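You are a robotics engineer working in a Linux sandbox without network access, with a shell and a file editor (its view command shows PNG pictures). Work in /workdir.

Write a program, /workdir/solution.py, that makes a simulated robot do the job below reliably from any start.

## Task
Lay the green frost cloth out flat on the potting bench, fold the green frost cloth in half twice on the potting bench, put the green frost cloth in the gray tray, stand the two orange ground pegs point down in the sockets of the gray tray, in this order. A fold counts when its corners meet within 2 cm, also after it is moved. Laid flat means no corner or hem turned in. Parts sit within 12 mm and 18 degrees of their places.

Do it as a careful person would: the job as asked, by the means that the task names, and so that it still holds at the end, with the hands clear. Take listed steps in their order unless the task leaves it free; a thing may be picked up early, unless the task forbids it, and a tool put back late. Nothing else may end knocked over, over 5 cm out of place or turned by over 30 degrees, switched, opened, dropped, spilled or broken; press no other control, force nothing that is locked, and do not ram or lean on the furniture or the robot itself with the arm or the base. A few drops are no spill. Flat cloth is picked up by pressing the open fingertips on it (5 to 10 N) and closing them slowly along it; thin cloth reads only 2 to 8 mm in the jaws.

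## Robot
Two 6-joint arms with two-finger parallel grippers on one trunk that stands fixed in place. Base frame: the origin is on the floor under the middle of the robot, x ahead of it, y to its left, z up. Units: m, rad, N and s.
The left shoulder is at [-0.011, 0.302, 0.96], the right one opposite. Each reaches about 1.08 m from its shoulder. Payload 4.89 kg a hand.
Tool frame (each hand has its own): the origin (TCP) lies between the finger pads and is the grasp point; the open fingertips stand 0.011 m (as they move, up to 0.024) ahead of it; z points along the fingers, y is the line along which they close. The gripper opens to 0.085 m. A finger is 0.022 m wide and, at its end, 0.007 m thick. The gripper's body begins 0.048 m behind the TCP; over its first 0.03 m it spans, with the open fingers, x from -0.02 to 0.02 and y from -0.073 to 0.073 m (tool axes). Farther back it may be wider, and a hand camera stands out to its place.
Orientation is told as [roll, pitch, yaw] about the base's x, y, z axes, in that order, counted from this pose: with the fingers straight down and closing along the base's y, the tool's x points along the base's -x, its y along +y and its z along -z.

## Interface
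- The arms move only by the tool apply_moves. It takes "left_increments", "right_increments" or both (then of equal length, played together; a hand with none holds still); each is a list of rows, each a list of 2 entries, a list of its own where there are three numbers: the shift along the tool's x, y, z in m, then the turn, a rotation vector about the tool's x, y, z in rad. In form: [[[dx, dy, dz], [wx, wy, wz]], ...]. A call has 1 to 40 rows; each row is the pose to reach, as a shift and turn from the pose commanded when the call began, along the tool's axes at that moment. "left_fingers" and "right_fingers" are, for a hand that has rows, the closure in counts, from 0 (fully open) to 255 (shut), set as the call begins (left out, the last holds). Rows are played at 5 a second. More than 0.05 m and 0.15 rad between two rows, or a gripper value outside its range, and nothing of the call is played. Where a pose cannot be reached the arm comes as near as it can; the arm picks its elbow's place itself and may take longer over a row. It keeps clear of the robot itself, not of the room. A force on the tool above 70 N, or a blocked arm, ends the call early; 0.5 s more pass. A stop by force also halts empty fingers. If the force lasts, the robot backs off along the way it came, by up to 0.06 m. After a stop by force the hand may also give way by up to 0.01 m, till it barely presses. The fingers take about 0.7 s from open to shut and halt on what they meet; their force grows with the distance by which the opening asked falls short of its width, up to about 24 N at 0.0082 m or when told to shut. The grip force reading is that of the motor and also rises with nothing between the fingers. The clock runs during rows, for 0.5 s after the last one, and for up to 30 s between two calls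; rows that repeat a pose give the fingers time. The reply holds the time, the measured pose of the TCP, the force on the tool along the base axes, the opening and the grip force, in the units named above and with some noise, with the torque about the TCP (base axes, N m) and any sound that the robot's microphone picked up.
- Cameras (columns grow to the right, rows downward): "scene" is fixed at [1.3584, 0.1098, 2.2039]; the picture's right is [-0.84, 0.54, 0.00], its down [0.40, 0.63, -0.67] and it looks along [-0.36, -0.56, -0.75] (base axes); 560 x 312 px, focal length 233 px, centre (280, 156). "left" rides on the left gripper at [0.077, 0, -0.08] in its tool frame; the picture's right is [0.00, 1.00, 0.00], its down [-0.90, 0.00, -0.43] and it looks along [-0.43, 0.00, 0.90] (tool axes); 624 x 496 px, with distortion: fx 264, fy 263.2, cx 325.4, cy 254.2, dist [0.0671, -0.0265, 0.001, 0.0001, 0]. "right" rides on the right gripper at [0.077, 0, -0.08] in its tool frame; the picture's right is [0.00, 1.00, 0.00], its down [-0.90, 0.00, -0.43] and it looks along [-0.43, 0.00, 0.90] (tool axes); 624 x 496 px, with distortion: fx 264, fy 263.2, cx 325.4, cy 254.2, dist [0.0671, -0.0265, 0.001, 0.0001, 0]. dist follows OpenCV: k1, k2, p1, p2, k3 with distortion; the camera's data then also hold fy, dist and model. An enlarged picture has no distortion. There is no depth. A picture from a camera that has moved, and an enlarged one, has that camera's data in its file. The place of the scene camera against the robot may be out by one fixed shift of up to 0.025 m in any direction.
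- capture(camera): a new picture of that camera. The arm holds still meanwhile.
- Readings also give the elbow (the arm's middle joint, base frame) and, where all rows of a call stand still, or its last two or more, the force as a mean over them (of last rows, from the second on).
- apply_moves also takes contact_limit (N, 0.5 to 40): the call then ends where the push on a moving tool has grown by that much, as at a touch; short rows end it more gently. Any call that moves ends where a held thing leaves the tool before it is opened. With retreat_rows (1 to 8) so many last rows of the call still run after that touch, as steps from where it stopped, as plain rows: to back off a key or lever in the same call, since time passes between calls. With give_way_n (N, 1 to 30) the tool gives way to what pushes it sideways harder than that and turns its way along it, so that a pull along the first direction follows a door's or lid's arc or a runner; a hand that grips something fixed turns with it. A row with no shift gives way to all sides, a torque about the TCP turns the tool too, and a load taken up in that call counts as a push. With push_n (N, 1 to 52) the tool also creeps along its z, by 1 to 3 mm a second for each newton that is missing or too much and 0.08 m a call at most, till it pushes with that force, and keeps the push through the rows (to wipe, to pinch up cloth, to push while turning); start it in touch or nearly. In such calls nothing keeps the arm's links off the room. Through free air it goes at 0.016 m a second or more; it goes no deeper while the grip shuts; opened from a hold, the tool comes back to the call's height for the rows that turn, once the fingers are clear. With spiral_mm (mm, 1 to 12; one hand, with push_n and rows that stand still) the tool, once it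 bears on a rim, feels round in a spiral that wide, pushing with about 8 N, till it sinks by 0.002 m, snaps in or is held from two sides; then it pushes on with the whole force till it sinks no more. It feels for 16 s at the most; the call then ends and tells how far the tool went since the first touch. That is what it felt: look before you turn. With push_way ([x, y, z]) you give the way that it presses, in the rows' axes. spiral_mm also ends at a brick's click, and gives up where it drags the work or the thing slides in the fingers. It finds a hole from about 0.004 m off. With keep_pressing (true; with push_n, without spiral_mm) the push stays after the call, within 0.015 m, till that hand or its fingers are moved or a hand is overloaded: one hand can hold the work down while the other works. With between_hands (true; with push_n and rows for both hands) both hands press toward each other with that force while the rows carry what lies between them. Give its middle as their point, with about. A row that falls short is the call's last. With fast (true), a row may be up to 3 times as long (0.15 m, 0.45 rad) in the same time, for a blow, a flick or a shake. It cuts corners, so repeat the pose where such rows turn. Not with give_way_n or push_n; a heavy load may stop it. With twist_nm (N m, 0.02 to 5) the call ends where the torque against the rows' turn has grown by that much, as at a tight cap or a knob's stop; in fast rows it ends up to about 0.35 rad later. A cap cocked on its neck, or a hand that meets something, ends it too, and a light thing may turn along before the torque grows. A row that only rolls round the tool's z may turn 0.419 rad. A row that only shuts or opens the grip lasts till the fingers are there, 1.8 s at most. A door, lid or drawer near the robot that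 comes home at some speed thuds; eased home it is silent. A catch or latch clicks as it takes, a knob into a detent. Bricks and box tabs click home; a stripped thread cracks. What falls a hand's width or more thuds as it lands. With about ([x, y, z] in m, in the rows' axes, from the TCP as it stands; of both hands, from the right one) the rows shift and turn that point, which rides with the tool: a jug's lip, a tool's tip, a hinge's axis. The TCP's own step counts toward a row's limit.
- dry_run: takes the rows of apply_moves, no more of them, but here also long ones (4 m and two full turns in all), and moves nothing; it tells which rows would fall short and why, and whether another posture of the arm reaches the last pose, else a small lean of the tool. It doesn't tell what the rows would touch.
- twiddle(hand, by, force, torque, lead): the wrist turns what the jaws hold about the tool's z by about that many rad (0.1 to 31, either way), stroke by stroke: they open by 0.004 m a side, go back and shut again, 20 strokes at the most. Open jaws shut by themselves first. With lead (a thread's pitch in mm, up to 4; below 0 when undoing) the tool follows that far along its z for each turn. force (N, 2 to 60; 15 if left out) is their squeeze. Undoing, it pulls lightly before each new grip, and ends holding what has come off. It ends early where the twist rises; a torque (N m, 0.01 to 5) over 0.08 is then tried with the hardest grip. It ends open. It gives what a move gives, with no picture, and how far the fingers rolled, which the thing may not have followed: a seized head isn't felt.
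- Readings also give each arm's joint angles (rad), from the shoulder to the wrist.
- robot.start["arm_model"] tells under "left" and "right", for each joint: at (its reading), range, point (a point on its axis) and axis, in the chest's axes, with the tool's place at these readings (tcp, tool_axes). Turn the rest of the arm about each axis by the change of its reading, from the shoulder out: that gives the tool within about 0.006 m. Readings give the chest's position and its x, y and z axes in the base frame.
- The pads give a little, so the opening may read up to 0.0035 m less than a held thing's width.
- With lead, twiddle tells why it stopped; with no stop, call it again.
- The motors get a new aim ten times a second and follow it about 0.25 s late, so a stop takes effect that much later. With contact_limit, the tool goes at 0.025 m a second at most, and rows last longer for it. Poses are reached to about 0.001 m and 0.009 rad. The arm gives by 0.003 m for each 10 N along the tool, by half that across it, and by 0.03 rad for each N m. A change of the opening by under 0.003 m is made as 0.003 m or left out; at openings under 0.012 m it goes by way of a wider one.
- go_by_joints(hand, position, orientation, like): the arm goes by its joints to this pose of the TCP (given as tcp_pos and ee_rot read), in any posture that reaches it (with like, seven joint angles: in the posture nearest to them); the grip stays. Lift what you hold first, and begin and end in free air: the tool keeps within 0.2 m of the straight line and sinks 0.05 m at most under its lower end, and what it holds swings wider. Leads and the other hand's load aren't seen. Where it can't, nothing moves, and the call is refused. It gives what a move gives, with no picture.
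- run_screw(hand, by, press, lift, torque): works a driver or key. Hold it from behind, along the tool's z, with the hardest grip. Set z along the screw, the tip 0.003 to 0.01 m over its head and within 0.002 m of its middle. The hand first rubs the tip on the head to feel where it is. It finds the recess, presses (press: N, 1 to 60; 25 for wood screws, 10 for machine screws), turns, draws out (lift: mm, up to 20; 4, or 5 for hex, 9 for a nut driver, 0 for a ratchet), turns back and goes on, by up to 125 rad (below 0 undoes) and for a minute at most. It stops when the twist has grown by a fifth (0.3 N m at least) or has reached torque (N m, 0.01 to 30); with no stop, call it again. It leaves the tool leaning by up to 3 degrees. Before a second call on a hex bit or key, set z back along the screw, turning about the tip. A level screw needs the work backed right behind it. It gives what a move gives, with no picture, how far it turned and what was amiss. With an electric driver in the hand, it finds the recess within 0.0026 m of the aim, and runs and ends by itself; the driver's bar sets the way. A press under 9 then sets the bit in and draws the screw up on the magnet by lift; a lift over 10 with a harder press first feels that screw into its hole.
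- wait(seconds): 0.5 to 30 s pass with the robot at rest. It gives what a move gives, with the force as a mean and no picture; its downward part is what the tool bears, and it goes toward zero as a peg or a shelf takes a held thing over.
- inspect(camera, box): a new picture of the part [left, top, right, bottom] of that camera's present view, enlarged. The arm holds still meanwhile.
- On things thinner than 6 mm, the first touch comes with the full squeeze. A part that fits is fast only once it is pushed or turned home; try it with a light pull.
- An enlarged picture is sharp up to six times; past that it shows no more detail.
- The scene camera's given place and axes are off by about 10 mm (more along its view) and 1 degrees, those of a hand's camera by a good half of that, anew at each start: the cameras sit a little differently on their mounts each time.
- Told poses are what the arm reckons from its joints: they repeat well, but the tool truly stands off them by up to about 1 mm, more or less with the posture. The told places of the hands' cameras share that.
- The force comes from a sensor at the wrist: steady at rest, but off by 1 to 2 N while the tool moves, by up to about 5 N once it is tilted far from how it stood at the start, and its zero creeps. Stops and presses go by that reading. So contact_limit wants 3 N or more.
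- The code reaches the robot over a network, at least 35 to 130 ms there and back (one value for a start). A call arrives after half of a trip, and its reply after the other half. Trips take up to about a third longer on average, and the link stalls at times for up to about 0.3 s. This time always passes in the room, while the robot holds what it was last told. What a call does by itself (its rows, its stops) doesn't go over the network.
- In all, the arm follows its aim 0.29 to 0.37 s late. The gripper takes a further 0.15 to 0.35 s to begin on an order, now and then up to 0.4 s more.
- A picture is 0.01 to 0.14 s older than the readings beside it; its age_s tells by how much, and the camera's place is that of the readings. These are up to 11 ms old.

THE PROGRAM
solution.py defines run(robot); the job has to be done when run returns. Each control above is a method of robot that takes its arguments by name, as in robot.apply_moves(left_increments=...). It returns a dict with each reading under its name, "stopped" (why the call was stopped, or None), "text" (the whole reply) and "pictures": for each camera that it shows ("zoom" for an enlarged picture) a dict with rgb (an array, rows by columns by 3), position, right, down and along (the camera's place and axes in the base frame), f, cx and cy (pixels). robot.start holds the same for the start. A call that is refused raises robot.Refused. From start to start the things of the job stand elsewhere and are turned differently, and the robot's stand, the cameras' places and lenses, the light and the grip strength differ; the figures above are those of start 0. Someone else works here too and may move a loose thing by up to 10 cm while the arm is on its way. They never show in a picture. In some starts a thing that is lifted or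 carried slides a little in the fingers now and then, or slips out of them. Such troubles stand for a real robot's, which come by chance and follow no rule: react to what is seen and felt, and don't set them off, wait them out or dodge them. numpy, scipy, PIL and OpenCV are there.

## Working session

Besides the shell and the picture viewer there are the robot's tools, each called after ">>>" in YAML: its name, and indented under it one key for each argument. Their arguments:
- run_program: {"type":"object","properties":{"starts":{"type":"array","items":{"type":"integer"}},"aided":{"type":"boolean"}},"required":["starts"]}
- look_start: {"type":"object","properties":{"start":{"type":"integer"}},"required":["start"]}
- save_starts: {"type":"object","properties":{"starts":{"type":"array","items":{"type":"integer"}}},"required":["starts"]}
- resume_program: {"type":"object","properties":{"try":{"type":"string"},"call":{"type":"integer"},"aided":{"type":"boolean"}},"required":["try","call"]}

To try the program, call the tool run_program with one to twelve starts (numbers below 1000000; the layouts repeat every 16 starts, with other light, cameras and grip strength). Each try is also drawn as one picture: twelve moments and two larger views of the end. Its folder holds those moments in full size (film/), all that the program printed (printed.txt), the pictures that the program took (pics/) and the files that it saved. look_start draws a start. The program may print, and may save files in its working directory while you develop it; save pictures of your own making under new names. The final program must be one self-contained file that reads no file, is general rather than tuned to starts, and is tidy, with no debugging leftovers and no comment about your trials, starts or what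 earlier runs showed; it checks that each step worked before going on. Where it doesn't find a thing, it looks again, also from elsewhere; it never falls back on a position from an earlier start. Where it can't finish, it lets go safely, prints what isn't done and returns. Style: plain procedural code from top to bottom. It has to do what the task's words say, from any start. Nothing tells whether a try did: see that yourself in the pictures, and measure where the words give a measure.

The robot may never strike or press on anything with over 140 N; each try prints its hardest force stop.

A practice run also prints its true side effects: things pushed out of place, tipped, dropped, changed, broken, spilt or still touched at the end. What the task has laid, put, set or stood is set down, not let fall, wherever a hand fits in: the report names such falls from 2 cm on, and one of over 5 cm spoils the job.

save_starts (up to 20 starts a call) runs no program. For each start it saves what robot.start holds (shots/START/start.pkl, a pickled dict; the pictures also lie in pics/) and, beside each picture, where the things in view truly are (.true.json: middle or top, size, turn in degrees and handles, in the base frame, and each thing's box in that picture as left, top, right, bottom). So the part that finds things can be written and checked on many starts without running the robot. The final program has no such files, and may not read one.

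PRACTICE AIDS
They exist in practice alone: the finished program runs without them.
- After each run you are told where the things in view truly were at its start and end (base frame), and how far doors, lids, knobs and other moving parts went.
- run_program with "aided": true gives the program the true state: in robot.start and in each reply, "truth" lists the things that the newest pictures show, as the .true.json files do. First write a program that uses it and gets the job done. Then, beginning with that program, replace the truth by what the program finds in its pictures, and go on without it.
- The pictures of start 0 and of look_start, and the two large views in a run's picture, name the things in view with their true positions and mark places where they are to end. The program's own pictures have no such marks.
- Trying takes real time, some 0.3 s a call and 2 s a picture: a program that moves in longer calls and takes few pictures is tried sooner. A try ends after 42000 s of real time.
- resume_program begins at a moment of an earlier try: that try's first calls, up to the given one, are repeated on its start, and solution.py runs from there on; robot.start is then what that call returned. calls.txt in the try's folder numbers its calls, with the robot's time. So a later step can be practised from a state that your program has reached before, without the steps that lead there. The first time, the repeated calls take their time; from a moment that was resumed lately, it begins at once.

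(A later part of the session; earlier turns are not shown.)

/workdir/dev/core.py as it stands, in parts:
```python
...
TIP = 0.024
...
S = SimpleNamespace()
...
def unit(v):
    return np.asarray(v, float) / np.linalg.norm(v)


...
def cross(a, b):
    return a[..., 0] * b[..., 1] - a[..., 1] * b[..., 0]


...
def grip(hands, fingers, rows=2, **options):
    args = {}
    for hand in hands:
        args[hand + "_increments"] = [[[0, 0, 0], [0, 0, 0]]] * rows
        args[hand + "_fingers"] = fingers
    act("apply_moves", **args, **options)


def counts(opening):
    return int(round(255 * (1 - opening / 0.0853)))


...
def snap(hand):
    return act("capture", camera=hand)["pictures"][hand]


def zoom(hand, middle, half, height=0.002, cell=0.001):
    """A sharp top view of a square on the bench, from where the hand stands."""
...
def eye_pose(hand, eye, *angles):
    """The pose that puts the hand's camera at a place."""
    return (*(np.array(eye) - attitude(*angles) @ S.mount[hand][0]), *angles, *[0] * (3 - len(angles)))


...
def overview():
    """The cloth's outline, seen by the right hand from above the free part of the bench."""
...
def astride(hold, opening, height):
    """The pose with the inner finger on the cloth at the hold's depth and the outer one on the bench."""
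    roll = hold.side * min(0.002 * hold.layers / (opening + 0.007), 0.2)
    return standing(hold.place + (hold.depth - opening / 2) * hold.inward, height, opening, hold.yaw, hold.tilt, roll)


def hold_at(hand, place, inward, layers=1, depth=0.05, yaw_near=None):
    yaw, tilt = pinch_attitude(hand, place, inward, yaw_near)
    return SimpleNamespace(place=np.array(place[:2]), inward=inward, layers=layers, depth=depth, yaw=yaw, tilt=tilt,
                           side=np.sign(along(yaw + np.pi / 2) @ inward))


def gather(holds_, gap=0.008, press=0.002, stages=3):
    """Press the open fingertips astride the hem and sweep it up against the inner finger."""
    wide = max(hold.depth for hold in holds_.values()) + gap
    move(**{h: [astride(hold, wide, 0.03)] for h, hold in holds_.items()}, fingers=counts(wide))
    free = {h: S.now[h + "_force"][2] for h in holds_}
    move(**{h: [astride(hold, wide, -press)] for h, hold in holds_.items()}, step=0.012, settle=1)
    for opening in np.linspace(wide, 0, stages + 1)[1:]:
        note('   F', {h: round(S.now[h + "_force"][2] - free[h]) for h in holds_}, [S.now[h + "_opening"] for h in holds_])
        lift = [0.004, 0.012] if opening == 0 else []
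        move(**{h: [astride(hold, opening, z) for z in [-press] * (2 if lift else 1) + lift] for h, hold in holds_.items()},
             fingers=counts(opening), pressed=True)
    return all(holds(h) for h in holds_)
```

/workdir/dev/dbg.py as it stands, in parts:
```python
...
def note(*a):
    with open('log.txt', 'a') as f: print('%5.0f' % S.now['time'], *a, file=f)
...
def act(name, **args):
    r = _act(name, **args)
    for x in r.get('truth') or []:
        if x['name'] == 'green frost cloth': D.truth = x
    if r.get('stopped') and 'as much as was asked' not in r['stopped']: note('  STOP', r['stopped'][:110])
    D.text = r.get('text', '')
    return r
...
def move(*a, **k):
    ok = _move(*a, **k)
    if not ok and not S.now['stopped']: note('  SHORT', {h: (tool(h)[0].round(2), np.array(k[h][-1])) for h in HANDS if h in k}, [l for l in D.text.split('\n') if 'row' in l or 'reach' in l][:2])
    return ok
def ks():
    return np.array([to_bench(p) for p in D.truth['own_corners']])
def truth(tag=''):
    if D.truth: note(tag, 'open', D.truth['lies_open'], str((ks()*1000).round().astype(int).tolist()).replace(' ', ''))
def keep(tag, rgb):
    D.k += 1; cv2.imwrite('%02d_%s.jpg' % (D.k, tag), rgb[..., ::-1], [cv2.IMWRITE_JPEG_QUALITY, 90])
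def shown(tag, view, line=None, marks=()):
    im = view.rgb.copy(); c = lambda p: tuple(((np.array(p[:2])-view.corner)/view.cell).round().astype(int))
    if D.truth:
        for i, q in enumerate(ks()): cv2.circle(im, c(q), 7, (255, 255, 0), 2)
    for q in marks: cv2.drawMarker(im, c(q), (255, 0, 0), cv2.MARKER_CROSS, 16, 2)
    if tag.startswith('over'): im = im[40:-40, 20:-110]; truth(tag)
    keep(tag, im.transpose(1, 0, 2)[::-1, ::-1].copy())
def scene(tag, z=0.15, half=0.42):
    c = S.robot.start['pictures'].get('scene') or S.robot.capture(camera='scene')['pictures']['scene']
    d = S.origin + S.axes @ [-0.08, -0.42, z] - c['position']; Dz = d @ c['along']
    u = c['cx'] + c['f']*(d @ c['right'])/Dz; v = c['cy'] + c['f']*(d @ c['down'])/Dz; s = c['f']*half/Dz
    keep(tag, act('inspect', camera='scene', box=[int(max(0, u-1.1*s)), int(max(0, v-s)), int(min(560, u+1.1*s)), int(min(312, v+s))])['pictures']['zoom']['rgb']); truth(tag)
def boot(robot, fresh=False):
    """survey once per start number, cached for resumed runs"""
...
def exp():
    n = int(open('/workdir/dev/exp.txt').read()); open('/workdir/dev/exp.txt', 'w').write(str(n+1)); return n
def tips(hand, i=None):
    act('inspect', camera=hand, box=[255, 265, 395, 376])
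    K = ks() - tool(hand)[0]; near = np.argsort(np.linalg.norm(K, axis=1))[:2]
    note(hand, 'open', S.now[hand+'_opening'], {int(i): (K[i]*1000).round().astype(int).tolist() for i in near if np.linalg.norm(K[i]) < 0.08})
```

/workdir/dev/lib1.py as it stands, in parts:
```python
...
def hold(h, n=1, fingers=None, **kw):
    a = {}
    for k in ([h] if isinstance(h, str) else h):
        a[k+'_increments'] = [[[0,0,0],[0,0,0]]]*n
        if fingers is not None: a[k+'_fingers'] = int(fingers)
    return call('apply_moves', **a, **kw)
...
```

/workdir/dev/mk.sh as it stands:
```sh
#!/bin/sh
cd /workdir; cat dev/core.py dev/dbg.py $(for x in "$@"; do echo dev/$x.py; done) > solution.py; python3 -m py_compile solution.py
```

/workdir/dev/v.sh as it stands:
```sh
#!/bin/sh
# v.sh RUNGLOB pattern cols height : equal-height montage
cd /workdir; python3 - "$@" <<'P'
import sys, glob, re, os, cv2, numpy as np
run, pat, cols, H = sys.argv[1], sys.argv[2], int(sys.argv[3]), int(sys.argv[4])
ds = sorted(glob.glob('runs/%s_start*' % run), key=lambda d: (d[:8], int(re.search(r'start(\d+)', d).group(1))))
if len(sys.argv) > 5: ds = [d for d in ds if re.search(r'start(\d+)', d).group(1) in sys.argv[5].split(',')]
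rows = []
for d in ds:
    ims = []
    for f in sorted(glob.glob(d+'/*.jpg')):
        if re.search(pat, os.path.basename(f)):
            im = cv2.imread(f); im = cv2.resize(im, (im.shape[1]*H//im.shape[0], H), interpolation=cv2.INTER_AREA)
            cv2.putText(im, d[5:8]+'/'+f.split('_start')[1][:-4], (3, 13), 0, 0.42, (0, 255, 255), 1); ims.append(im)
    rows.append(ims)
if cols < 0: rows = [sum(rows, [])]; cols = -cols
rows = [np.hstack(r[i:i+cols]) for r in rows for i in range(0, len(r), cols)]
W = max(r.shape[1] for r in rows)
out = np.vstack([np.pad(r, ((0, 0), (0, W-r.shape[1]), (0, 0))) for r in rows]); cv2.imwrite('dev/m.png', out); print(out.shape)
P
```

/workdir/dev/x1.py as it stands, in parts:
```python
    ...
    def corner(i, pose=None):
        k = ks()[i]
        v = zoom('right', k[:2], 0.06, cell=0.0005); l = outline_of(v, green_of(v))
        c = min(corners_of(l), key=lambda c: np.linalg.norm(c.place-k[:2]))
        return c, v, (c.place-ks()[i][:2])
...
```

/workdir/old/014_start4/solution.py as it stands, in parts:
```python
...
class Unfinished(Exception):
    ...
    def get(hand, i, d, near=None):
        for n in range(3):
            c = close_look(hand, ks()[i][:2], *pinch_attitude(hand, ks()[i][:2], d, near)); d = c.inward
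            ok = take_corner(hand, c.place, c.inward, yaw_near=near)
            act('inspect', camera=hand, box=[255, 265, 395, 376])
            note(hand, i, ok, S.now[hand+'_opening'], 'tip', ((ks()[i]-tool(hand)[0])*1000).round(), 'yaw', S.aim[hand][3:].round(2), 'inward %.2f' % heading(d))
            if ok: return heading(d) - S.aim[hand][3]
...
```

View /workdir/dev/m.png

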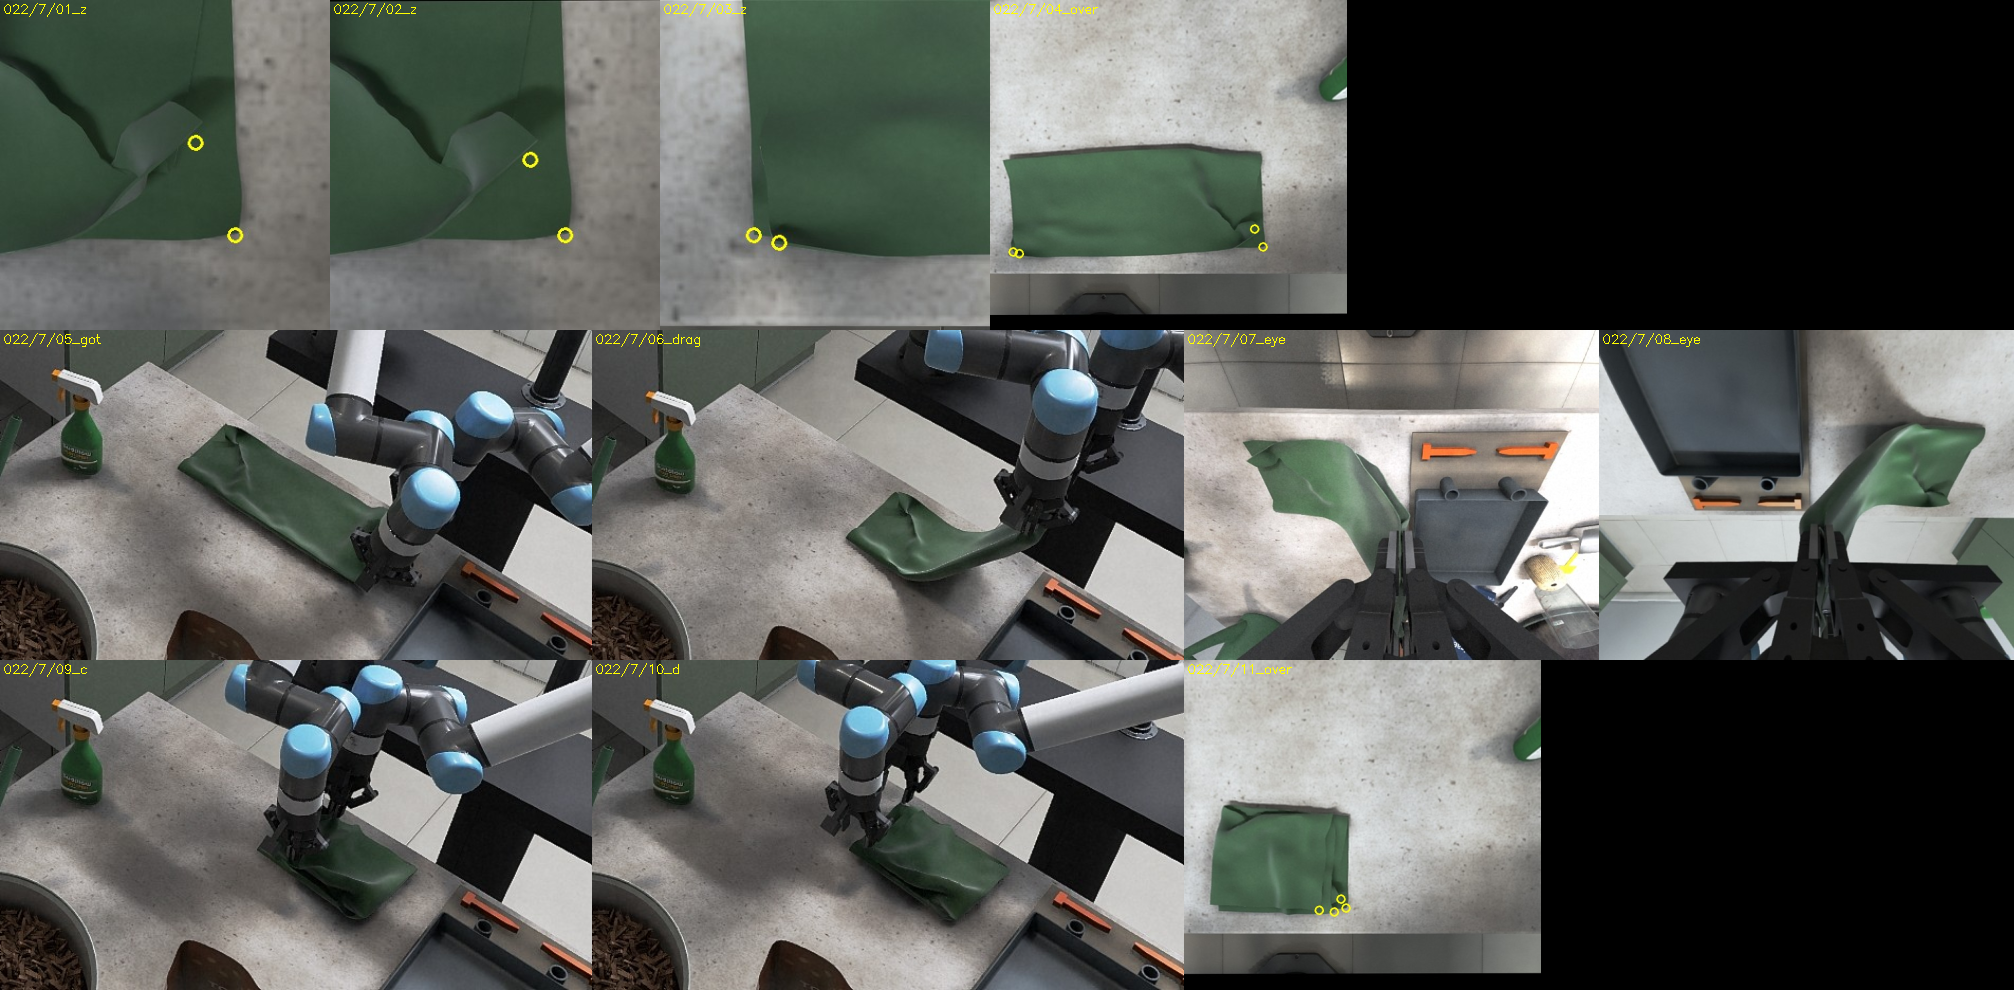

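```bash
cd /workdir
tail -1 runs/022_start7/calls.txt
cat > dev/x6.py <<'E'
def run(robot):
    boot(robot); e = exp(); note('exp', e)
    act('inspect', camera='right', box=[100, 50, 500, 318]); K = ks()[:, :2]
    move(left=[(-0.2, 0.35, 0.3, 0, 0, 0)])
    line = overview()
    if e == 0:
        x = (line[:, 0].min()+line[:, 0].max())/2; p = np.array([x, line[np.abs(line[:, 0]-x) < 0.01, 1].max()]); d = np.array([0, -1.0])
        H = hold_at('right', p, d, 4, 0.05); turn = np.pi/2
    if e == 1:
        d = unit([1, 1]); p = line[np.argmin(line @ d)]
        H = hold_at('right', p, d, 4, 0.065, yaw_near=0); turn = -np.pi/4
    move(right=[astride(H, 0.06, 0.12)]); gather({'right': H}); tips('right'); scene('got', 0.05, 0.25)
    move(right=[(*(S.aim['right'][:2]+0.03*d), 0.15, None, 0, 0), (None, None, 0.33)], step=0.03, settle=2); scene('hang', 0.15, 0.25)
    yaw = S.aim['right'][3] + turn
    move(right=[(0.0, -0.2, 0.35, yaw), (0.11, 0, 0.35), (0.11, 0, 0.25)], step=0.035, settle=2); scene2('hang', (0, 0, 0.12), 0.25)
    move(right=[(0.09, 0, 0.21), (0.02, 0, 0.15), (-0.04, 0, 0.09), (-0.075, 0, 0.05)], step=0.02, settle=1); scene2('laid', (0, 0, 0.05), 0.22)
    move(right=[(-0.095,)], fingers=counts(0.045), settle=1); move(right=[(None, None, 0.15), eye_pose('right', (-0.08, -0.05, 0.35), 0.5, 0)], fingers=0, settle=1)
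    shown('tray', zoom('right', (0, 0), 0.17, 0.02, 0.0007)); truth('end'); note(D.truth)
E
cat >> dev/dbg.py <<'E'
def scene2(tag, p, half):
    c = S.scenecam = getattr(S, 'scenecam', None) or S.robot.start['pictures'].get('scene') or S.robot.capture(camera='scene')['pictures']['scene']
    d = S.origin + S.axes @ p - c['position']; Dz = d @ c['along']
    u = c['cx'] + c['f']*(d @ c['right'])/Dz; v = c['cy'] + c['f']*(d @ c['down'])/Dz; s = c['f']*half/Dz
    keep(tag, act('inspect', camera='scene', box=[int(max(0, u-s)), int(max(0, v-s)), int(min(560, u+s)), int(min(312, v+s))])['pictures']['zoom']['rgb']); truth(tag)
E
echo 0 > dev/exp.txt; dev/mk.sh x6
```

```text
136 230.2 s inspect
```

>>> resume_program:
  try: "022_start7"
  call: 136
  aided: true

```text
start 7: the program ran to its end; ended at 264 s after 24 calls; force stops 0; side effects: none; picture: runs/023_start7/film.png
truly, at the start (base frame, m): green frost cloth middle [0.577, -0.203, 0.823], its own corners [[0.554, -0.091, 0.801], [0.471, -0.19, 0.806], [0.66, -0.313, 0.801], [0.695, -0.164, 0.801]], 23% lying open; gray tray top [0.714, 0.2, 0.817], turned -90.0 degrees; orange ground peg middle [0.487, 0.268, 0.82], turned 180.0 degrees; orange ground peg middle [0.487, 0.132, 0.82], turned 0.0 degrees; frost kit board middle [0.662, 0.2, 0.806], turned -90.0 degrees; gray tray middle [0.701, 0.2, 0.838], turned -90.0 degrees; small spray bottle middle [0.77, -0.585, 0.912], turned 110.0 degrees
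truly, at the end (base frame, m): green frost cloth middle [0.721, 0.197, 0.828], its own corners [[0.79, 0.096, 0.818], [0.847, 0.126, 0.818], [0.846, 0.132, 0.818], [0.788, 0.232, 0.818]], 24% lying open; potting bench top [0.96, 0.36, 0.8], turned -90.0 degrees; gray tray top [0.714, 0.2, 0.817], turned -90.0 degrees; orange ground peg middle [0.487, 0.268, 0.82], turned 180.0 degrees; orange ground peg middle [0.487, 0.132, 0.82], turned 0.0 degrees; gray tray middle [0.701, 0.2, 0.838], turned -90.0 degrees; frost kit board middle [0.662, 0.2, 0.806], turned -90.0 degrees; potting scoop middle [0.705, 0.497, 0.821], turned -79.0 degrees; mycorrhizae pouch middle [0.959, 0.278, 0.854], turned -121.0 degrees; pouch top middle [1.019, 0.242, 0.927]; ball of twine middle [0.827, 0.441, 0.835], turned -105.0 degrees
truly, parts that move: small spray bottle trigger turns from 0 (shut) to 20 (open) degrees: -0 at the start, -0 to -0 on the way, -0 at the end
```

>>> resume_program:
  try: "022_start7"
  call: 136
  aided: true

```text
start 7: the program ran to its end; ended at 263 s after 24 calls; force stops 0; side effects: none; picture: runs/024_start7/film.png
truly, at the start (base frame, m): green frost cloth middle [0.577, -0.203, 0.823], its own corners [[0.554, -0.091, 0.801], [0.471, -0.19, 0.806], [0.66, -0.313, 0.801], [0.695, -0.164, 0.801]], 23% lying open; gray tray top [0.714, 0.2, 0.817], turned -90.0 degrees; orange ground peg middle [0.487, 0.268, 0.82], turned 180.0 degrees; orange ground peg middle [0.487, 0.132, 0.82], turned 0.0 degrees; frost kit board middle [0.662, 0.2, 0.806], turned -90.0 degrees; gray tray middle [0.701, 0.2, 0.838], turned -90.0 degrees; small spray bottle middle [0.77, -0.585, 0.912], turned 110.0 degrees
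truly, at the end (base frame, m): green frost cloth middle [0.71, 0.21, 0.825], its own corners [[0.605, 0.24, 0.844], [0.588, 0.238, 0.855], [0.604, 0.215, 0.866], [0.586, 0.213, 0.834]], 25% lying open; potting bench top [0.96, 0.36, 0.8], turned -90.0 degrees; gray tray top [0.714, 0.2, 0.817], turned -90.0 degrees; orange ground peg middle [0.487, 0.268, 0.82], turned 180.0 degrees; orange ground peg middle [0.487, 0.132, 0.82], turned 0.0 degrees; gray tray middle [0.701, 0.2, 0.838], turned -90.0 degrees; frost kit board middle [0.662, 0.2, 0.806], turned -90.0 degrees; potting scoop middle [0.705, 0.497, 0.821], turned -79.0 degrees; mycorrhizae pouch middle [0.959, 0.278, 0.854], turned -121.0 degrees; pouch top middle [1.019, 0.242, 0.927]; ball of twine middle [0.827, 0.441, 0.835], turned -105.0 degrees
```

```bash
cd /workdir; tail -n 40 runs/02[34]*/log.txt; dev/v.sh '02[34]' 'got|hang|laid|tray' 5 280
```

```text
==> runs/023_start7/log.txt <==
  230 exp 0
  234 over open 0.26 [[-238,-393,20],[-241,-420,15],[-218,-432,24],[-234,-441,9]]
  239    F {'right': 3} [0.0583]
  240    F {'right': 2} [0.0387]
  242    F {'right': 5} [0.0191]
  244 right open 0.0035 {}
  244 got open 0.24 [[-238,-406,18],[-240,-433,10],[-218,-445,18],[-234,-449,9]]
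  248 hang open 0.07 [[-229,-278,126],[-223,-271,79],[-223,-261,79],[-219,-256,78]]
  254 hang open 0.1 [[156,-46,48],[169,-12,1],[152,-4,14],[125,25,37]]
  259 laid open 0.22 [[88,-103,18],[144,-72,18],[142,-66,18],[83,33,18]]
  264 end open 0.24 [[79,-104,18],[136,-75,18],[135,-69,18],[77,32,18]]
  264 {'name': 'green frost cloth', 'centre': [0.721, 0.197, 0.828], 'corners': [[0.822, 0.287, 0.827], [0.618, 0.237, 0.833], [0.592, 0.127, 0.818], [0.847, 0.126, 0.818]], 'top_z': 0.855, 'own_corners': [[0.79, 0.096, 0.818], [0.847, 0.126, 0.818], [0.846, 0.132, 0.818], [0.788, 0.232, 0.818]], 'lies_open': 0.24}

==> runs/024_start7/log.txt <==
  230 exp 1
  234 over open 0.26 [[-238,-393,20],[-241,-420,15],[-218,-432,24],[-234,-441,9]]
  239    F {'right': 5} [0.0739]
  240    F {'right': 6} [0.0473]
  242    F {'right': 5} [0.0244]
  244 right open 0.0059 {3: [1, 1, -13], 2: [-2, -2, 16]}
  244 got open 0.24 [[-204,-382,48],[-209,-392,60],[-191,-401,52],[-189,-398,23]]
  248 hang open 0.1 [[-188,-358,338],[-191,-369,354],[-169,-376,347],[-170,-377,317]]
  252 hang open 0.11 [[108,24,261],[91,18,271],[102,-5,264],[115,3,236]]
  257 laid open 0.23 [[-74,23,61],[-84,21,74],[-73,-2,69],[-77,2,38]]
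  263 end open 0.25 [[-106,40,44],[-123,38,55],[-107,15,66],[-125,13,34]]
  263 {'name': 'green frost cloth', 'centre': [0.71, 0.21, 0.825], 'corners': [[0.842, 0.175, 0.838], [0.757, 0.321, 0.853], [0.588, 0.238, 0.855], [0.657, 0.079, 0.818]], 'top_z': 0.866, 'own_corners': [[0.605, 0.24, 0.844], [0.588, 0.238, 0.855], [0.604, 0.215, 0.866], [0.586, 0.213, 0.834]], 'lies_open': 0.25}
(560, 2288, 3)
```

View /workdir/dev/m.png

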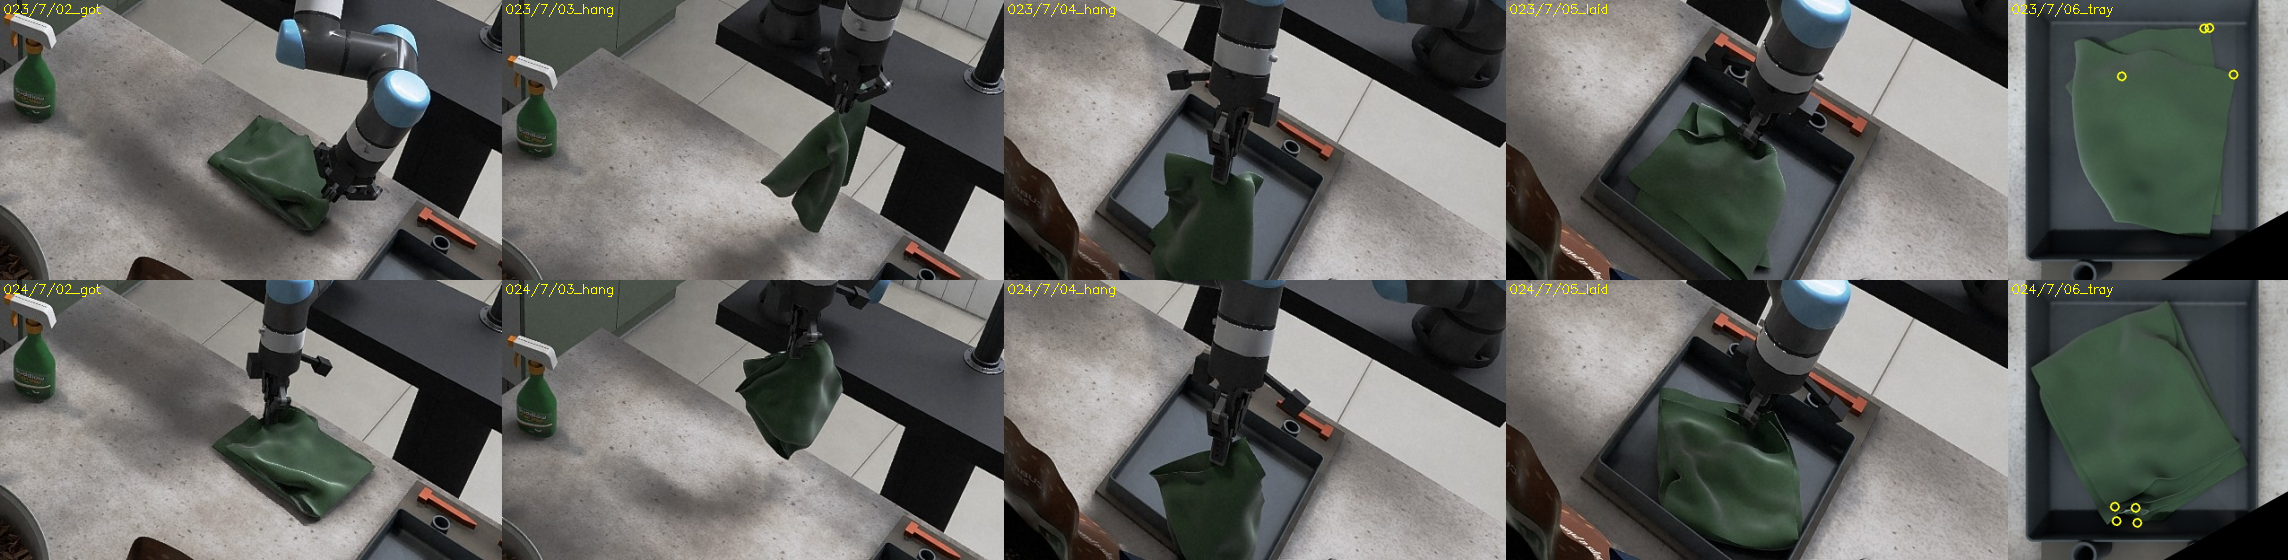

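```bash
cd /workdir
python3 - <<'E'
s=open('dev/core.py').read()
s=s.replace("min(0.002 * hold.layers / (opening + 0.007), 0.2)","min(0.0015 * hold.layers / (opening + 0.007), 0.15)")
s=s.replace('''    free = {h: S.now[h + "_force"][2] for h in holds_}
''','''    free = {h: (S.now[h + "_force"][2], np.array(S.now[h + "_ft_torque"])) for h in holds_}
''')
s=s.replace('''note('   F', {h: round(S.now[h + "_force"][2] - free[h]) for h in holds_}, [S.now[h + "_opening"] for h in holds_])''','''note('   F', [(round(S.now[h + "_force"][2] - free[h][0]), round(float(cross(holds_[h].inward, (S.axes.T @ (free[h][1] - S.now[h + "_ft_torque"]))[:2])) / (opening / 2 + 0.013), 1)) for h in holds_])''')
open('dev/core.py','w').write(s)
E
cat > dev/x7.py <<'E'
def outline_corners(line):
    return {k: line[np.argmax(line @ np.array(d))] for k, d in dict(nl=(-1, 1), nr=(-1, -1), fl=(1, 1), fr=(1, -1)).items()}
def arc(p, q, h, y0, y1, end=0.014, n=10):
    return [(*(p + (q-p)*(1-np.cos(np.pi*s))/2), TIP + end + h*np.sin(np.pi*s), y0+(y1-y0)*s, 0, 0) for s in np.linspace(0, 1, n+1)[1:]]
def run(robot):
    boot(robot); e = exp(); note('exp', e)
    C = outline_corners(overview())
    if e < 2:
        s = (0.45, 0.25)[e]; depth = 0.05
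        p, q = C['nl']+s*(C['fl']-C['nl']), C['nr']+s*(C['fr']-C['nr']); d = d2 = unit(q-p); turn = 0
    else:
        p, q = C['nl'], C['nr']; d = unit([1, -1]); d2 = unit([-1, -1]); depth = 0.06; turn = -np.pi/2
    H = hold_at('right', p, d, 2, depth, yaw_near=0.5)
    move(right=[astride(H, 0.06, 0.12)]); gather({'right': H}); tips('right')
    w = arc(p+depth*d, q-(depth-0.005)*d2, 0.15, H.yaw, H.yaw+turn)
    move(right=w[:5], step=0.03); scene('a', 0.08, 0.27)
    move(right=w[5:], step=0.03, settle=1); scene('c', 0.05, 0.27)
    grip(['right'], counts(0.075), rows=3); move(right=[(None, None, 0.12)]); overview()
E
echo 0 > dev/exp.txt; dev/mk.sh x7
```

```text
(no output)
```

>>> resume_program:
  try: "019_start7"
  call: 98
  aided: true

```text
start 7: the program ran to its end; ended at 199 s after 19 calls; force stops 0; side effects: none; picture: runs/025_start7/film.png
truly, at the start (base frame, m): green frost cloth middle [0.577, -0.203, 0.823], its own corners [[0.554, -0.091, 0.801], [0.471, -0.19, 0.806], [0.66, -0.313, 0.801], [0.695, -0.164, 0.801]], 23% lying open; gray tray top [0.714, 0.2, 0.817], turned -90.0 degrees; orange ground peg middle [0.487, 0.268, 0.82], turned 180.0 degrees; orange ground peg middle [0.487, 0.132, 0.82], turned 0.0 degrees; frost kit board middle [0.662, 0.2, 0.806], turned -90.0 degrees; gray tray middle [0.701, 0.2, 0.838], turned -90.0 degrees; small spray bottle middle [0.77, -0.585, 0.912], turned 110.0 degrees
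truly, at the end (base frame, m): green frost cloth middle [0.558, -0.327, 0.808], its own corners [[0.493, -0.357, 0.823], [0.498, -0.362, 0.846], [0.513, -0.422, 0.836], [0.48, -0.439, 0.809]], 25% lying open; gray tray top [0.714, 0.2, 0.817], turned -90.0 degrees; orange ground peg middle [0.487, 0.268, 0.82], turned 180.0 degrees; orange ground peg middle [0.487, 0.132, 0.82], turned 0.0 degrees; frost kit board middle [0.662, 0.2, 0.806], turned -90.0 degrees; gray tray middle [0.701, 0.2, 0.838], turned -90.0 degrees; potting scoop middle [0.705, 0.497, 0.821], turned -79.0 degrees; ball of twine middle [0.827, 0.441, 0.835], turned -105.0 degrees
truly, parts that move: small spray bottle trigger turns from 0 (shut) to 20 (open) degrees: -0 at the start, -0 to -0 on the way, -0 at the end
```

>>> resume_program:
  try: "019_start7"
  call: 98
  aided: true

```text
start 7: the program ran to its end; ended at 199 s after 19 calls; force stops 0; side effects: none; picture: runs/026_start7/film.png
truly, at the start (base frame, m): green frost cloth middle [0.577, -0.203, 0.823], its own corners [[0.554, -0.091, 0.801], [0.471, -0.19, 0.806], [0.66, -0.313, 0.801], [0.695, -0.164, 0.801]], 23% lying open; gray tray top [0.714, 0.2, 0.817], turned -90.0 degrees; orange ground peg middle [0.487, 0.268, 0.82], turned 180.0 degrees; orange ground peg middle [0.487, 0.132, 0.82], turned 0.0 degrees; frost kit board middle [0.662, 0.2, 0.806], turned -90.0 degrees; gray tray middle [0.701, 0.2, 0.838], turned -90.0 degrees; small spray bottle middle [0.77, -0.585, 0.912], turned 110.0 degrees
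truly, at the end (base frame, m): green frost cloth middle [0.541, -0.287, 0.807], its own corners [[0.402, -0.138, 0.775], [0.477, -0.385, 0.832], [0.505, -0.434, 0.825], [0.481, -0.439, 0.809]], 36% lying open; gray tray top [0.714, 0.2, 0.817], turned -90.0 degrees; orange ground peg middle [0.487, 0.268, 0.82], turned 180.0 degrees; orange ground peg middle [0.487, 0.132, 0.82], turned 0.0 degrees; frost kit board middle [0.662, 0.2, 0.806], turned -90.0 degrees; gray tray middle [0.701, 0.2, 0.838], turned -90.0 degrees; potting scoop middle [0.705, 0.497, 0.821], turned -79.0 degrees; ball of twine middle [0.827, 0.441, 0.835], turned -105.0 degrees
truly, parts that move: small spray bottle trigger turns from 0 (shut) to 20 (open) degrees: -0 at the start, -0 to -0 on the way, -0 at the end
```

>>> resume_program:
  try: "019_start7"
  call: 98
  aided: true

```text
start 7: the program ran to its end; ended at 200 s after 19 calls; force stops 0; side effects: none; picture: runs/027_start7/film.png
truly, at the start (base frame, m): green frost cloth middle [0.577, -0.203, 0.823], its own corners [[0.554, -0.091, 0.801], [0.471, -0.19, 0.806], [0.66, -0.313, 0.801], [0.695, -0.164, 0.801]], 23% lying open; gray tray top [0.714, 0.2, 0.817], turned -90.0 degrees; orange ground peg middle [0.487, 0.268, 0.82], turned 180.0 degrees; orange ground peg middle [0.487, 0.132, 0.82], turned 0.0 degrees; frost kit board middle [0.662, 0.2, 0.806], turned -90.0 degrees; gray tray middle [0.701, 0.2, 0.838], turned -90.0 degrees; small spray bottle middle [0.77, -0.585, 0.912], turned 110.0 degrees
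truly, at the end (base frame, m): green frost cloth middle [0.549, -0.334, 0.81], its own corners [[0.496, -0.447, 0.821], [0.502, -0.445, 0.803], [0.503, -0.438, 0.808], [0.481, -0.439, 0.809]], 23% lying open; gray tray top [0.714, 0.2, 0.817], turned -90.0 degrees; orange ground peg middle [0.487, 0.268, 0.82], turned 180.0 degrees; orange ground peg middle [0.487, 0.132, 0.82], turned 0.0 degrees; frost kit board middle [0.662, 0.2, 0.806], turned -90.0 degrees; gray tray middle [0.701, 0.2, 0.838], turned -90.0 degrees; potting scoop middle [0.705, 0.497, 0.821], turned -79.0 degrees; ball of twine middle [0.827, 0.441, 0.835], turned -105.0 degrees
truly, parts that move: small spray bottle trigger turns from 0 (shut) to 20 (open) degrees: -0 at the start, -0 to -0 on the way, -0 at the end
```

```bash
cd /workdir; tail -n 40 runs/02[567]*/log.txt; dev/v.sh '02[567]' '0[234]' 5 330
```

```text
==> runs/025_start7/log.txt <==
  176 exp 0
  177 over open 0.48 [[-241,-192,3],[-244,-203,22],[-193,-623,38],[-232,-640,9]]
  182    F [(4, np.float64(-2.8))]
  184    F [(4, np.float64(-4.9))]
  185    F [(2, np.float64(2.4))]
  187 right open 0.0055 {1: [-68, 24, -3], 0: [-59, 37, -33]}
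  190 a open 0.28 [[-221,-374,169],[-233,-389,185],[-193,-623,38],[-232,-639,9]]
  193 c open 0.25 [[-222,-557,19],[-222,-561,38],[-198,-616,38],[-232,-639,9]]
  199 over open 0.25 [[-219,-557,23],[-214,-562,46],[-199,-622,36],[-232,-639,9]]

==> runs/026_start7/log.txt <==
  176 exp 1
  177 over open 0.48 [[-241,-192,3],[-244,-203,22],[-193,-623,38],[-232,-640,9]]
  182    F [(5, np.float64(-6.0))]
  184    F [(4, np.float64(-5.4))]
  185    F [(4, np.float64(1.4))]
  187 right open 0.0092 {0: [-31, 10, -10], 1: [-43, 3, 12]}
  190 a open 0.38 [[-246,-218,1],[-241,-423,190],[-193,-623,38],[-232,-640,9]]
  193 c open 0.36 [[-309,-338,-24],[-229,-591,25],[-203,-623,25],[-232,-639,9]]
  199 over open 0.36 [[-309,-338,-25],[-235,-585,32],[-207,-634,25],[-231,-639,9]]

==> runs/027_start7/log.txt <==
  176 exp 2
  177 over open 0.48 [[-241,-192,3],[-244,-203,22],[-193,-623,38],[-232,-640,9]]
  182    F [(6, np.float64(-6.7))]
  184    F [(6, np.float64(-8.7))]
  186   STOP stopped in row 1 (right hand): the held thing left the tool; the commanded pose is now the measured one
  186    F [(0, np.float64(-2.2))]
  187 right open 0.0033 {1: [0, 2, 5], 0: [3, 1, -14]}
  190 a open 0.29 [[-193,-420,174],[-195,-420,194],[-192,-623,38],[-232,-639,9]]
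  193 c open 0.23 [[-188,-605,24],[-188,-605,43],[-187,-628,17],[-232,-639,9]]
  199 over open 0.23 [[-216,-647,21],[-210,-645,3],[-209,-638,8],[-231,-639,9]]
(990, 1541, 3)
```

View /workdir/dev/m.png

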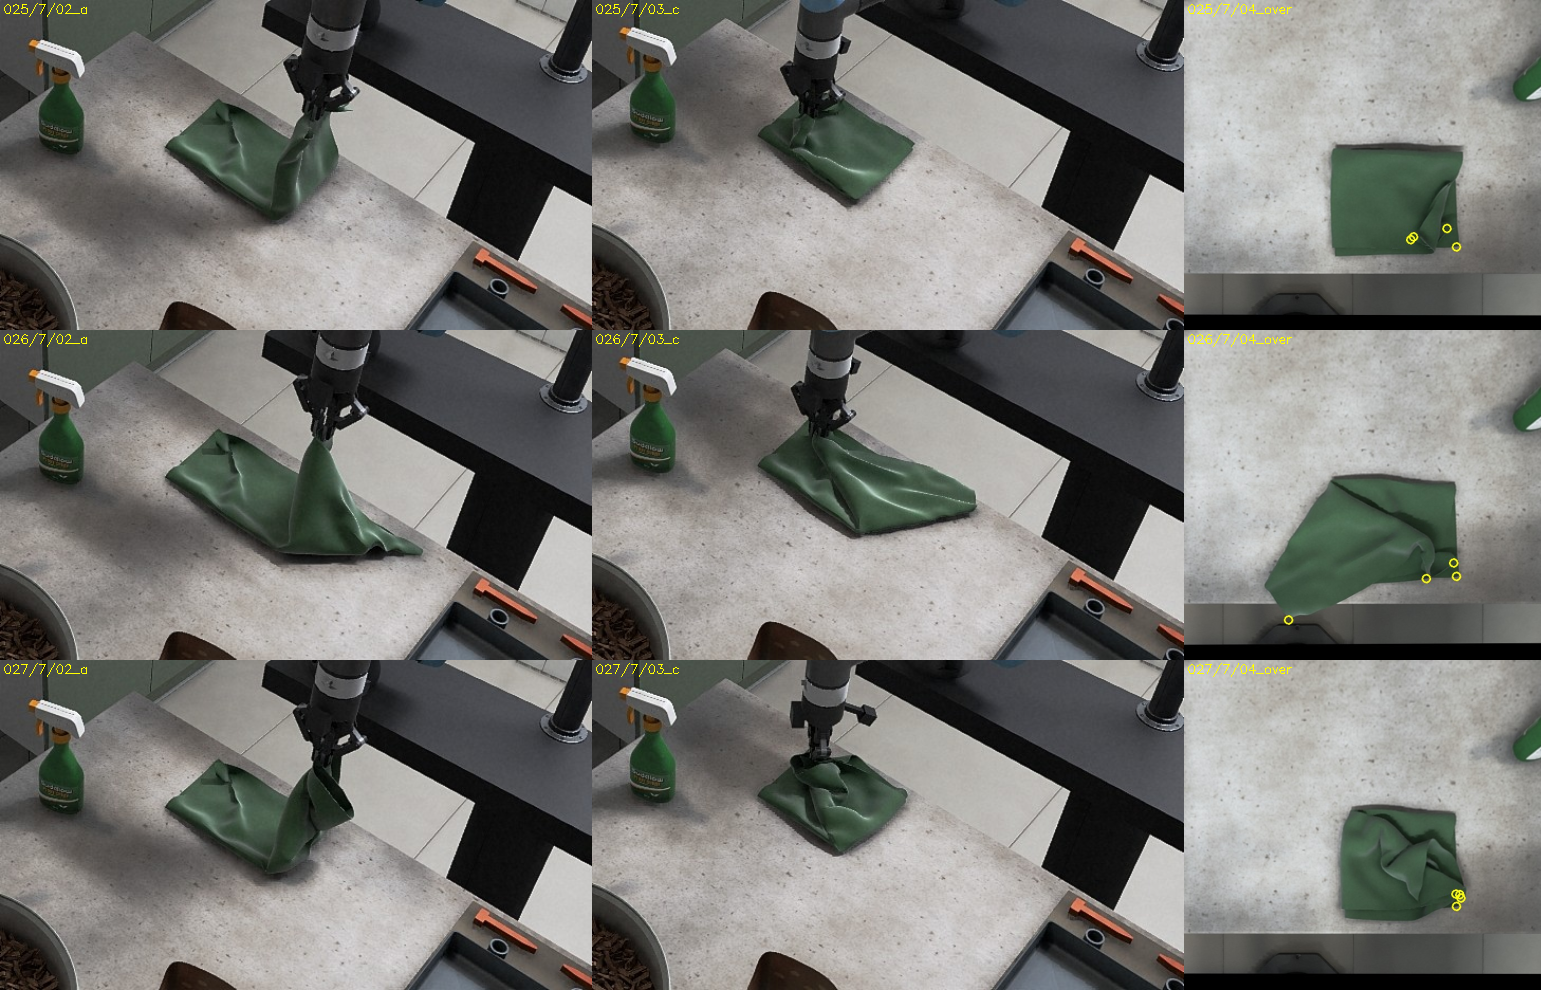

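```bash
cd /workdir
python3 - <<'E'
s=open('dev/core.py').read()
s=s.replace("min(0.0015 * hold.layers / (opening + 0.007), 0.15)","0.001 * hold.layers / (hold.depth + 0.015)")
s=s.replace("round(float(cross(holds_[h].inward, (S.axes.T @ (free[h][1] - S.now[h + \"_ft_torque\"]))[:2])) / (opening / 2 + 0.013), 1))","round(float(cross(holds_[h].inward, (S.axes.T @ (free[h][1] - S.now[h + \"_ft_torque\"]))[:2]) / (opening / 2 + 0.013)), 1))")
open('dev/core.py','w').write(s)
E
cat > dev/x8.py <<'E'
def outline_corners(line):
    return {k: line[np.argmax(line @ np.array(d))] for k, d in dict(nl=(-1, 1), nr=(-1, -1), fl=(1, 1), fr=(1, -1)).items()}
def arc(p, q, h, y0, y1, end=0.014, n=10):
    return [(*(p + (q-p)*(1-np.cos(np.pi*s))/2), TIP + end + h*np.sin(np.pi*s), y0+(y1-y0)*s, 0, 0) for s in np.linspace(0, 1, n+1)[1:]]
def run(robot):
    boot(robot); e = exp(); note('exp', e)
    C = outline_corners(overview())
    s = 0.45; depth = (0.05, 0.035, 0.05)[e]
    p, q = C['nl']+s*(C['fl']-C['nl']), C['nr']+s*(C['fr']-C['nr']); d = unit(q-p)
    H = hold_at('right', p, d, 2, depth, yaw_near=0.0)
    move(right=[astride(H, 0.06, 0.12)]); gather({'right': H}); tips('right')
    if e == 0:
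        move(right=[(None, -0.3, 0.2, None, 0, 0), (None, -0.4, 0.36), (-0.2, -0.42, 0.47), (-0.25, -0.42, 0.47, H.yaw+np.pi/2)], settle=5); scene('hang', 0.2, 0.33)
        move(right=[(-0.25, None, 0.43), (-0.19, None, 0.385), (-0.11, None, 0.3), (-0.02, None, 0.2)], step=0.025, settle=1); scene('a', 0.08, 0.27)
        keep('eye', snap('right')['rgb']); x = ks()[3][0]
        move(right=[(x+0.2, None, 0.19), (x+0.12, None, 0.11), (x+depth, None, 0.038)], step=0.025, settle=1); scene('c', 0.05, 0.27)
        move(right=[(x+depth-0.03,)], fingers=counts(0.075), settle=2)
    else:
        w = arc(p+depth*d, q-(depth-0.005)*d, 0.15, H.yaw, H.yaw, end=(0, 0.014, 0.035)[e])
        move(right=w, step=0.03, settle=1); scene('c', 0.05, 0.27)
        if e == 1: grip(['right'], counts(0.075), rows=3)
        else:
            grip(['right'], counts(0.085), rows=3); scene('o', 0.05, 0.27)
            move(right=[(None, None, 0.028), (*(q+0.05*d), 0.028)], step=0.02)
    move(right=[(None, None, 0.12)]); overview()
E
echo 0 > dev/exp.txt; dev/mk.sh x8
```

```text
(no output)
```

>>> resume_program:
  try: "019_start7"
  call: 98
  aided: true

```text
start 7: the program ran to its end; ended at 209 s after 23 calls; force stops 0; side effects: none; picture: runs/028_start7/film.png
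truly, at the start (base frame, m): green frost cloth middle [0.577, -0.203, 0.823], its own corners [[0.554, -0.091, 0.801], [0.471, -0.19, 0.806], [0.66, -0.313, 0.801], [0.695, -0.164, 0.801]], 23% lying open; gray tray top [0.714, 0.2, 0.817], turned -90.0 degrees; orange ground peg middle [0.487, 0.268, 0.82], turned 180.0 degrees; orange ground peg middle [0.487, 0.132, 0.82], turned 0.0 degrees; frost kit board middle [0.662, 0.2, 0.806], turned -90.0 degrees; gray tray middle [0.701, 0.2, 0.838], turned -90.0 degrees; small spray bottle middle [0.77, -0.585, 0.912], turned 110.0 degrees
truly, at the end (base frame, m): green frost cloth middle [0.548, -0.211, 0.811], its own corners [[0.459, -0.292, 0.814], [0.464, -0.297, 0.832], [0.473, -0.297, 0.801], [0.447, -0.265, 0.804]], 24% lying open; gray tray top [0.714, 0.2, 0.817], turned -90.0 degrees; orange ground peg middle [0.487, 0.268, 0.82], turned 180.0 degrees; orange ground peg middle [0.487, 0.132, 0.82], turned 0.0 degrees; frost kit board middle [0.662, 0.2, 0.806], turned -90.0 degrees; gray tray middle [0.701, 0.2, 0.838], turned -90.0 degrees; potting scoop middle [0.705, 0.497, 0.821], turned -79.0 degrees; ball of twine middle [0.827, 0.441, 0.835], turned -105.0 degrees
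truly, parts that move: small spray bottle trigger turns from 0 (shut) to 20 (open) degrees: -0 at the start, -0 to -0 on the way, -0 at the end
```

>>> resume_program:
  try: "019_start7"
  call: 98
  aided: true

```text
start 7: the program ran to its end; ended at 200 s after 16 calls; force stops 0; side effects: none; picture: runs/029_start7/film.png
truly, at the start (base frame, m): green frost cloth middle [0.577, -0.203, 0.823], its own corners [[0.554, -0.091, 0.801], [0.471, -0.19, 0.806], [0.66, -0.313, 0.801], [0.695, -0.164, 0.801]], 23% lying open; gray tray top [0.714, 0.2, 0.817], turned -90.0 degrees; orange ground peg middle [0.487, 0.268, 0.82], turned 180.0 degrees; orange ground peg middle [0.487, 0.132, 0.82], turned 0.0 degrees; frost kit board middle [0.662, 0.2, 0.806], turned -90.0 degrees; gray tray middle [0.701, 0.2, 0.838], turned -90.0 degrees; small spray bottle middle [0.77, -0.585, 0.912], turned 110.0 degrees
truly, at the end (base frame, m): green frost cloth middle [0.555, -0.331, 0.809], its own corners [[0.499, -0.437, 0.82], [0.5, -0.452, 0.801], [0.497, -0.437, 0.803], [0.478, -0.441, 0.801]], 24% lying open; gray tray top [0.714, 0.2, 0.817], turned -90.0 degrees; orange ground peg middle [0.487, 0.268, 0.82], turned 180.0 degrees; orange ground peg middle [0.487, 0.132, 0.82], turned 0.0 degrees; frost kit board middle [0.662, 0.2, 0.806], turned -90.0 degrees; gray tray middle [0.701, 0.2, 0.838], turned -90.0 degrees; potting scoop middle [0.705, 0.497, 0.821], turned -79.0 degrees; ball of twine middle [0.827, 0.441, 0.835], turned -105.0 degrees
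truly, parts that move: small spray bottle trigger turns from 0 (shut) to 20 (open) degrees: -0 at the start, -0 to -0 on the way, -0 at the end
```

>>> resume_program:
  try: "019_start7"
  call: 98
  aided: true

```text
start 7: the program ran to its end; ended at 201 s after 19 calls; force stops 0; side effects: none; picture: runs/030_start7/film.png
truly, at the start (base frame, m): green frost cloth middle [0.577, -0.203, 0.823], its own corners [[0.554, -0.091, 0.801], [0.471, -0.19, 0.806], [0.66, -0.313, 0.801], [0.695, -0.164, 0.801]], 23% lying open; gray tray top [0.714, 0.2, 0.817], turned -90.0 degrees; orange ground peg middle [0.487, 0.268, 0.82], turned 180.0 degrees; orange ground peg middle [0.487, 0.132, 0.82], turned 0.0 degrees; frost kit board middle [0.662, 0.2, 0.806], turned -90.0 degrees; gray tray middle [0.701, 0.2, 0.838], turned -90.0 degrees; small spray bottle middle [0.77, -0.585, 0.912], turned 110.0 degrees
truly, at the end (base frame, m): green frost cloth middle [0.562, -0.344, 0.807], its own corners [[0.489, -0.468, 0.821], [0.511, -0.462, 0.801], [0.499, -0.434, 0.808], [0.479, -0.441, 0.805]], 26% lying open; gray tray top [0.714, 0.2, 0.817], turned -90.0 degrees; orange ground peg middle [0.487, 0.268, 0.82], turned 180.0 degrees; orange ground peg middle [0.487, 0.132, 0.82], turned 0.0 degrees; frost kit board middle [0.662, 0.2, 0.806], turned -90.0 degrees; gray tray middle [0.701, 0.2, 0.838], turned -90.0 degrees; potting scoop middle [0.705, 0.497, 0.821], turned -79.0 degrees; ball of twine middle [0.827, 0.441, 0.835], turned -105.0 degrees
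truly, parts that move: small spray bottle trigger turns from 0 (shut) to 20 (open) degrees: -0 at the start, -0 to -0 on the way, -0 at the end
```

```bash
cd /workdir; tail -n 40 runs/02[89]*/log.txt runs/030*/log.txt; dev/v.sh '0[23][890]' '0[2-9]' 5 300 7
```

```text
==> runs/028_start7/log.txt <==
  176 exp 0
  177 over open 0.48 [[-241,-192,3],[-244,-203,22],[-193,-623,38],[-232,-640,9]]
  182    F [(7, 3.7)]
  184    F [(6, 9.3)]
  185    F [(10, 19.2)]
  187 right open 0.0033 {0: [-58, 33, -6], 1: [-67, 22, 6]}
  194 hang open 0.06 [[-282,-480,466],[-251,-493,470],[-243,-495,26],[-261,-471,24]]
  198 a open 0.26 [[-54,-479,195],[-23,-491,201],[-236,-489,1],[-258,-456,1]]
  202 c open 0.24 [[-238,-487,16],[-227,-489,40],[-238,-495,1],[-257,-458,1]]
  209 over open 0.24 [[-252,-492,14],[-247,-497,32],[-238,-497,1],[-264,-465,4]]

==> runs/029_start7/log.txt <==
  176 exp 1
  177 over open 0.48 [[-241,-192,3],[-244,-203,22],[-193,-623,38],[-232,-640,9]]
  183    F [(6, 2.1)]
  185    F [(6, 10.4)]
  186    F [(7, 8.4)]
  188 right open 0.0024 {0: [-56, 30, -29], 1: [-69, 21, -10]}
  194 c open 0.24 [[-218,-599,40],[-198,-635,3],[-214,-636,3],[-231,-639,9]]
  200 over open 0.24 [[-213,-637,20],[-212,-652,1],[-215,-637,3],[-234,-641,1]]

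==> runs/030_start7/log.txt <==
  176 exp 2
  177 over open 0.48 [[-241,-192,3],[-244,-203,22],[-193,-623,38],[-232,-640,9]]
  182    F [(5, 2.2)]
  184    F [(5, 9.2)]
  185    F [(7, 18.5)]
  187 right open 0.0035 {0: [-64, 33, -11], 1: [-77, 14, 2]}
  192 c open 0.23 [[-229,-592,18],[-182,-637,20],[-209,-633,11],[-232,-639,9]]
  194 o open 0.26 [[-223,-668,22],[-201,-662,1],[-213,-634,8],[-233,-641,5]]
  201 over open 0.26 [[-223,-668,21],[-201,-662,1],[-213,-634,8],[-233,-641,5]]
(1200, 2316, 3)
```

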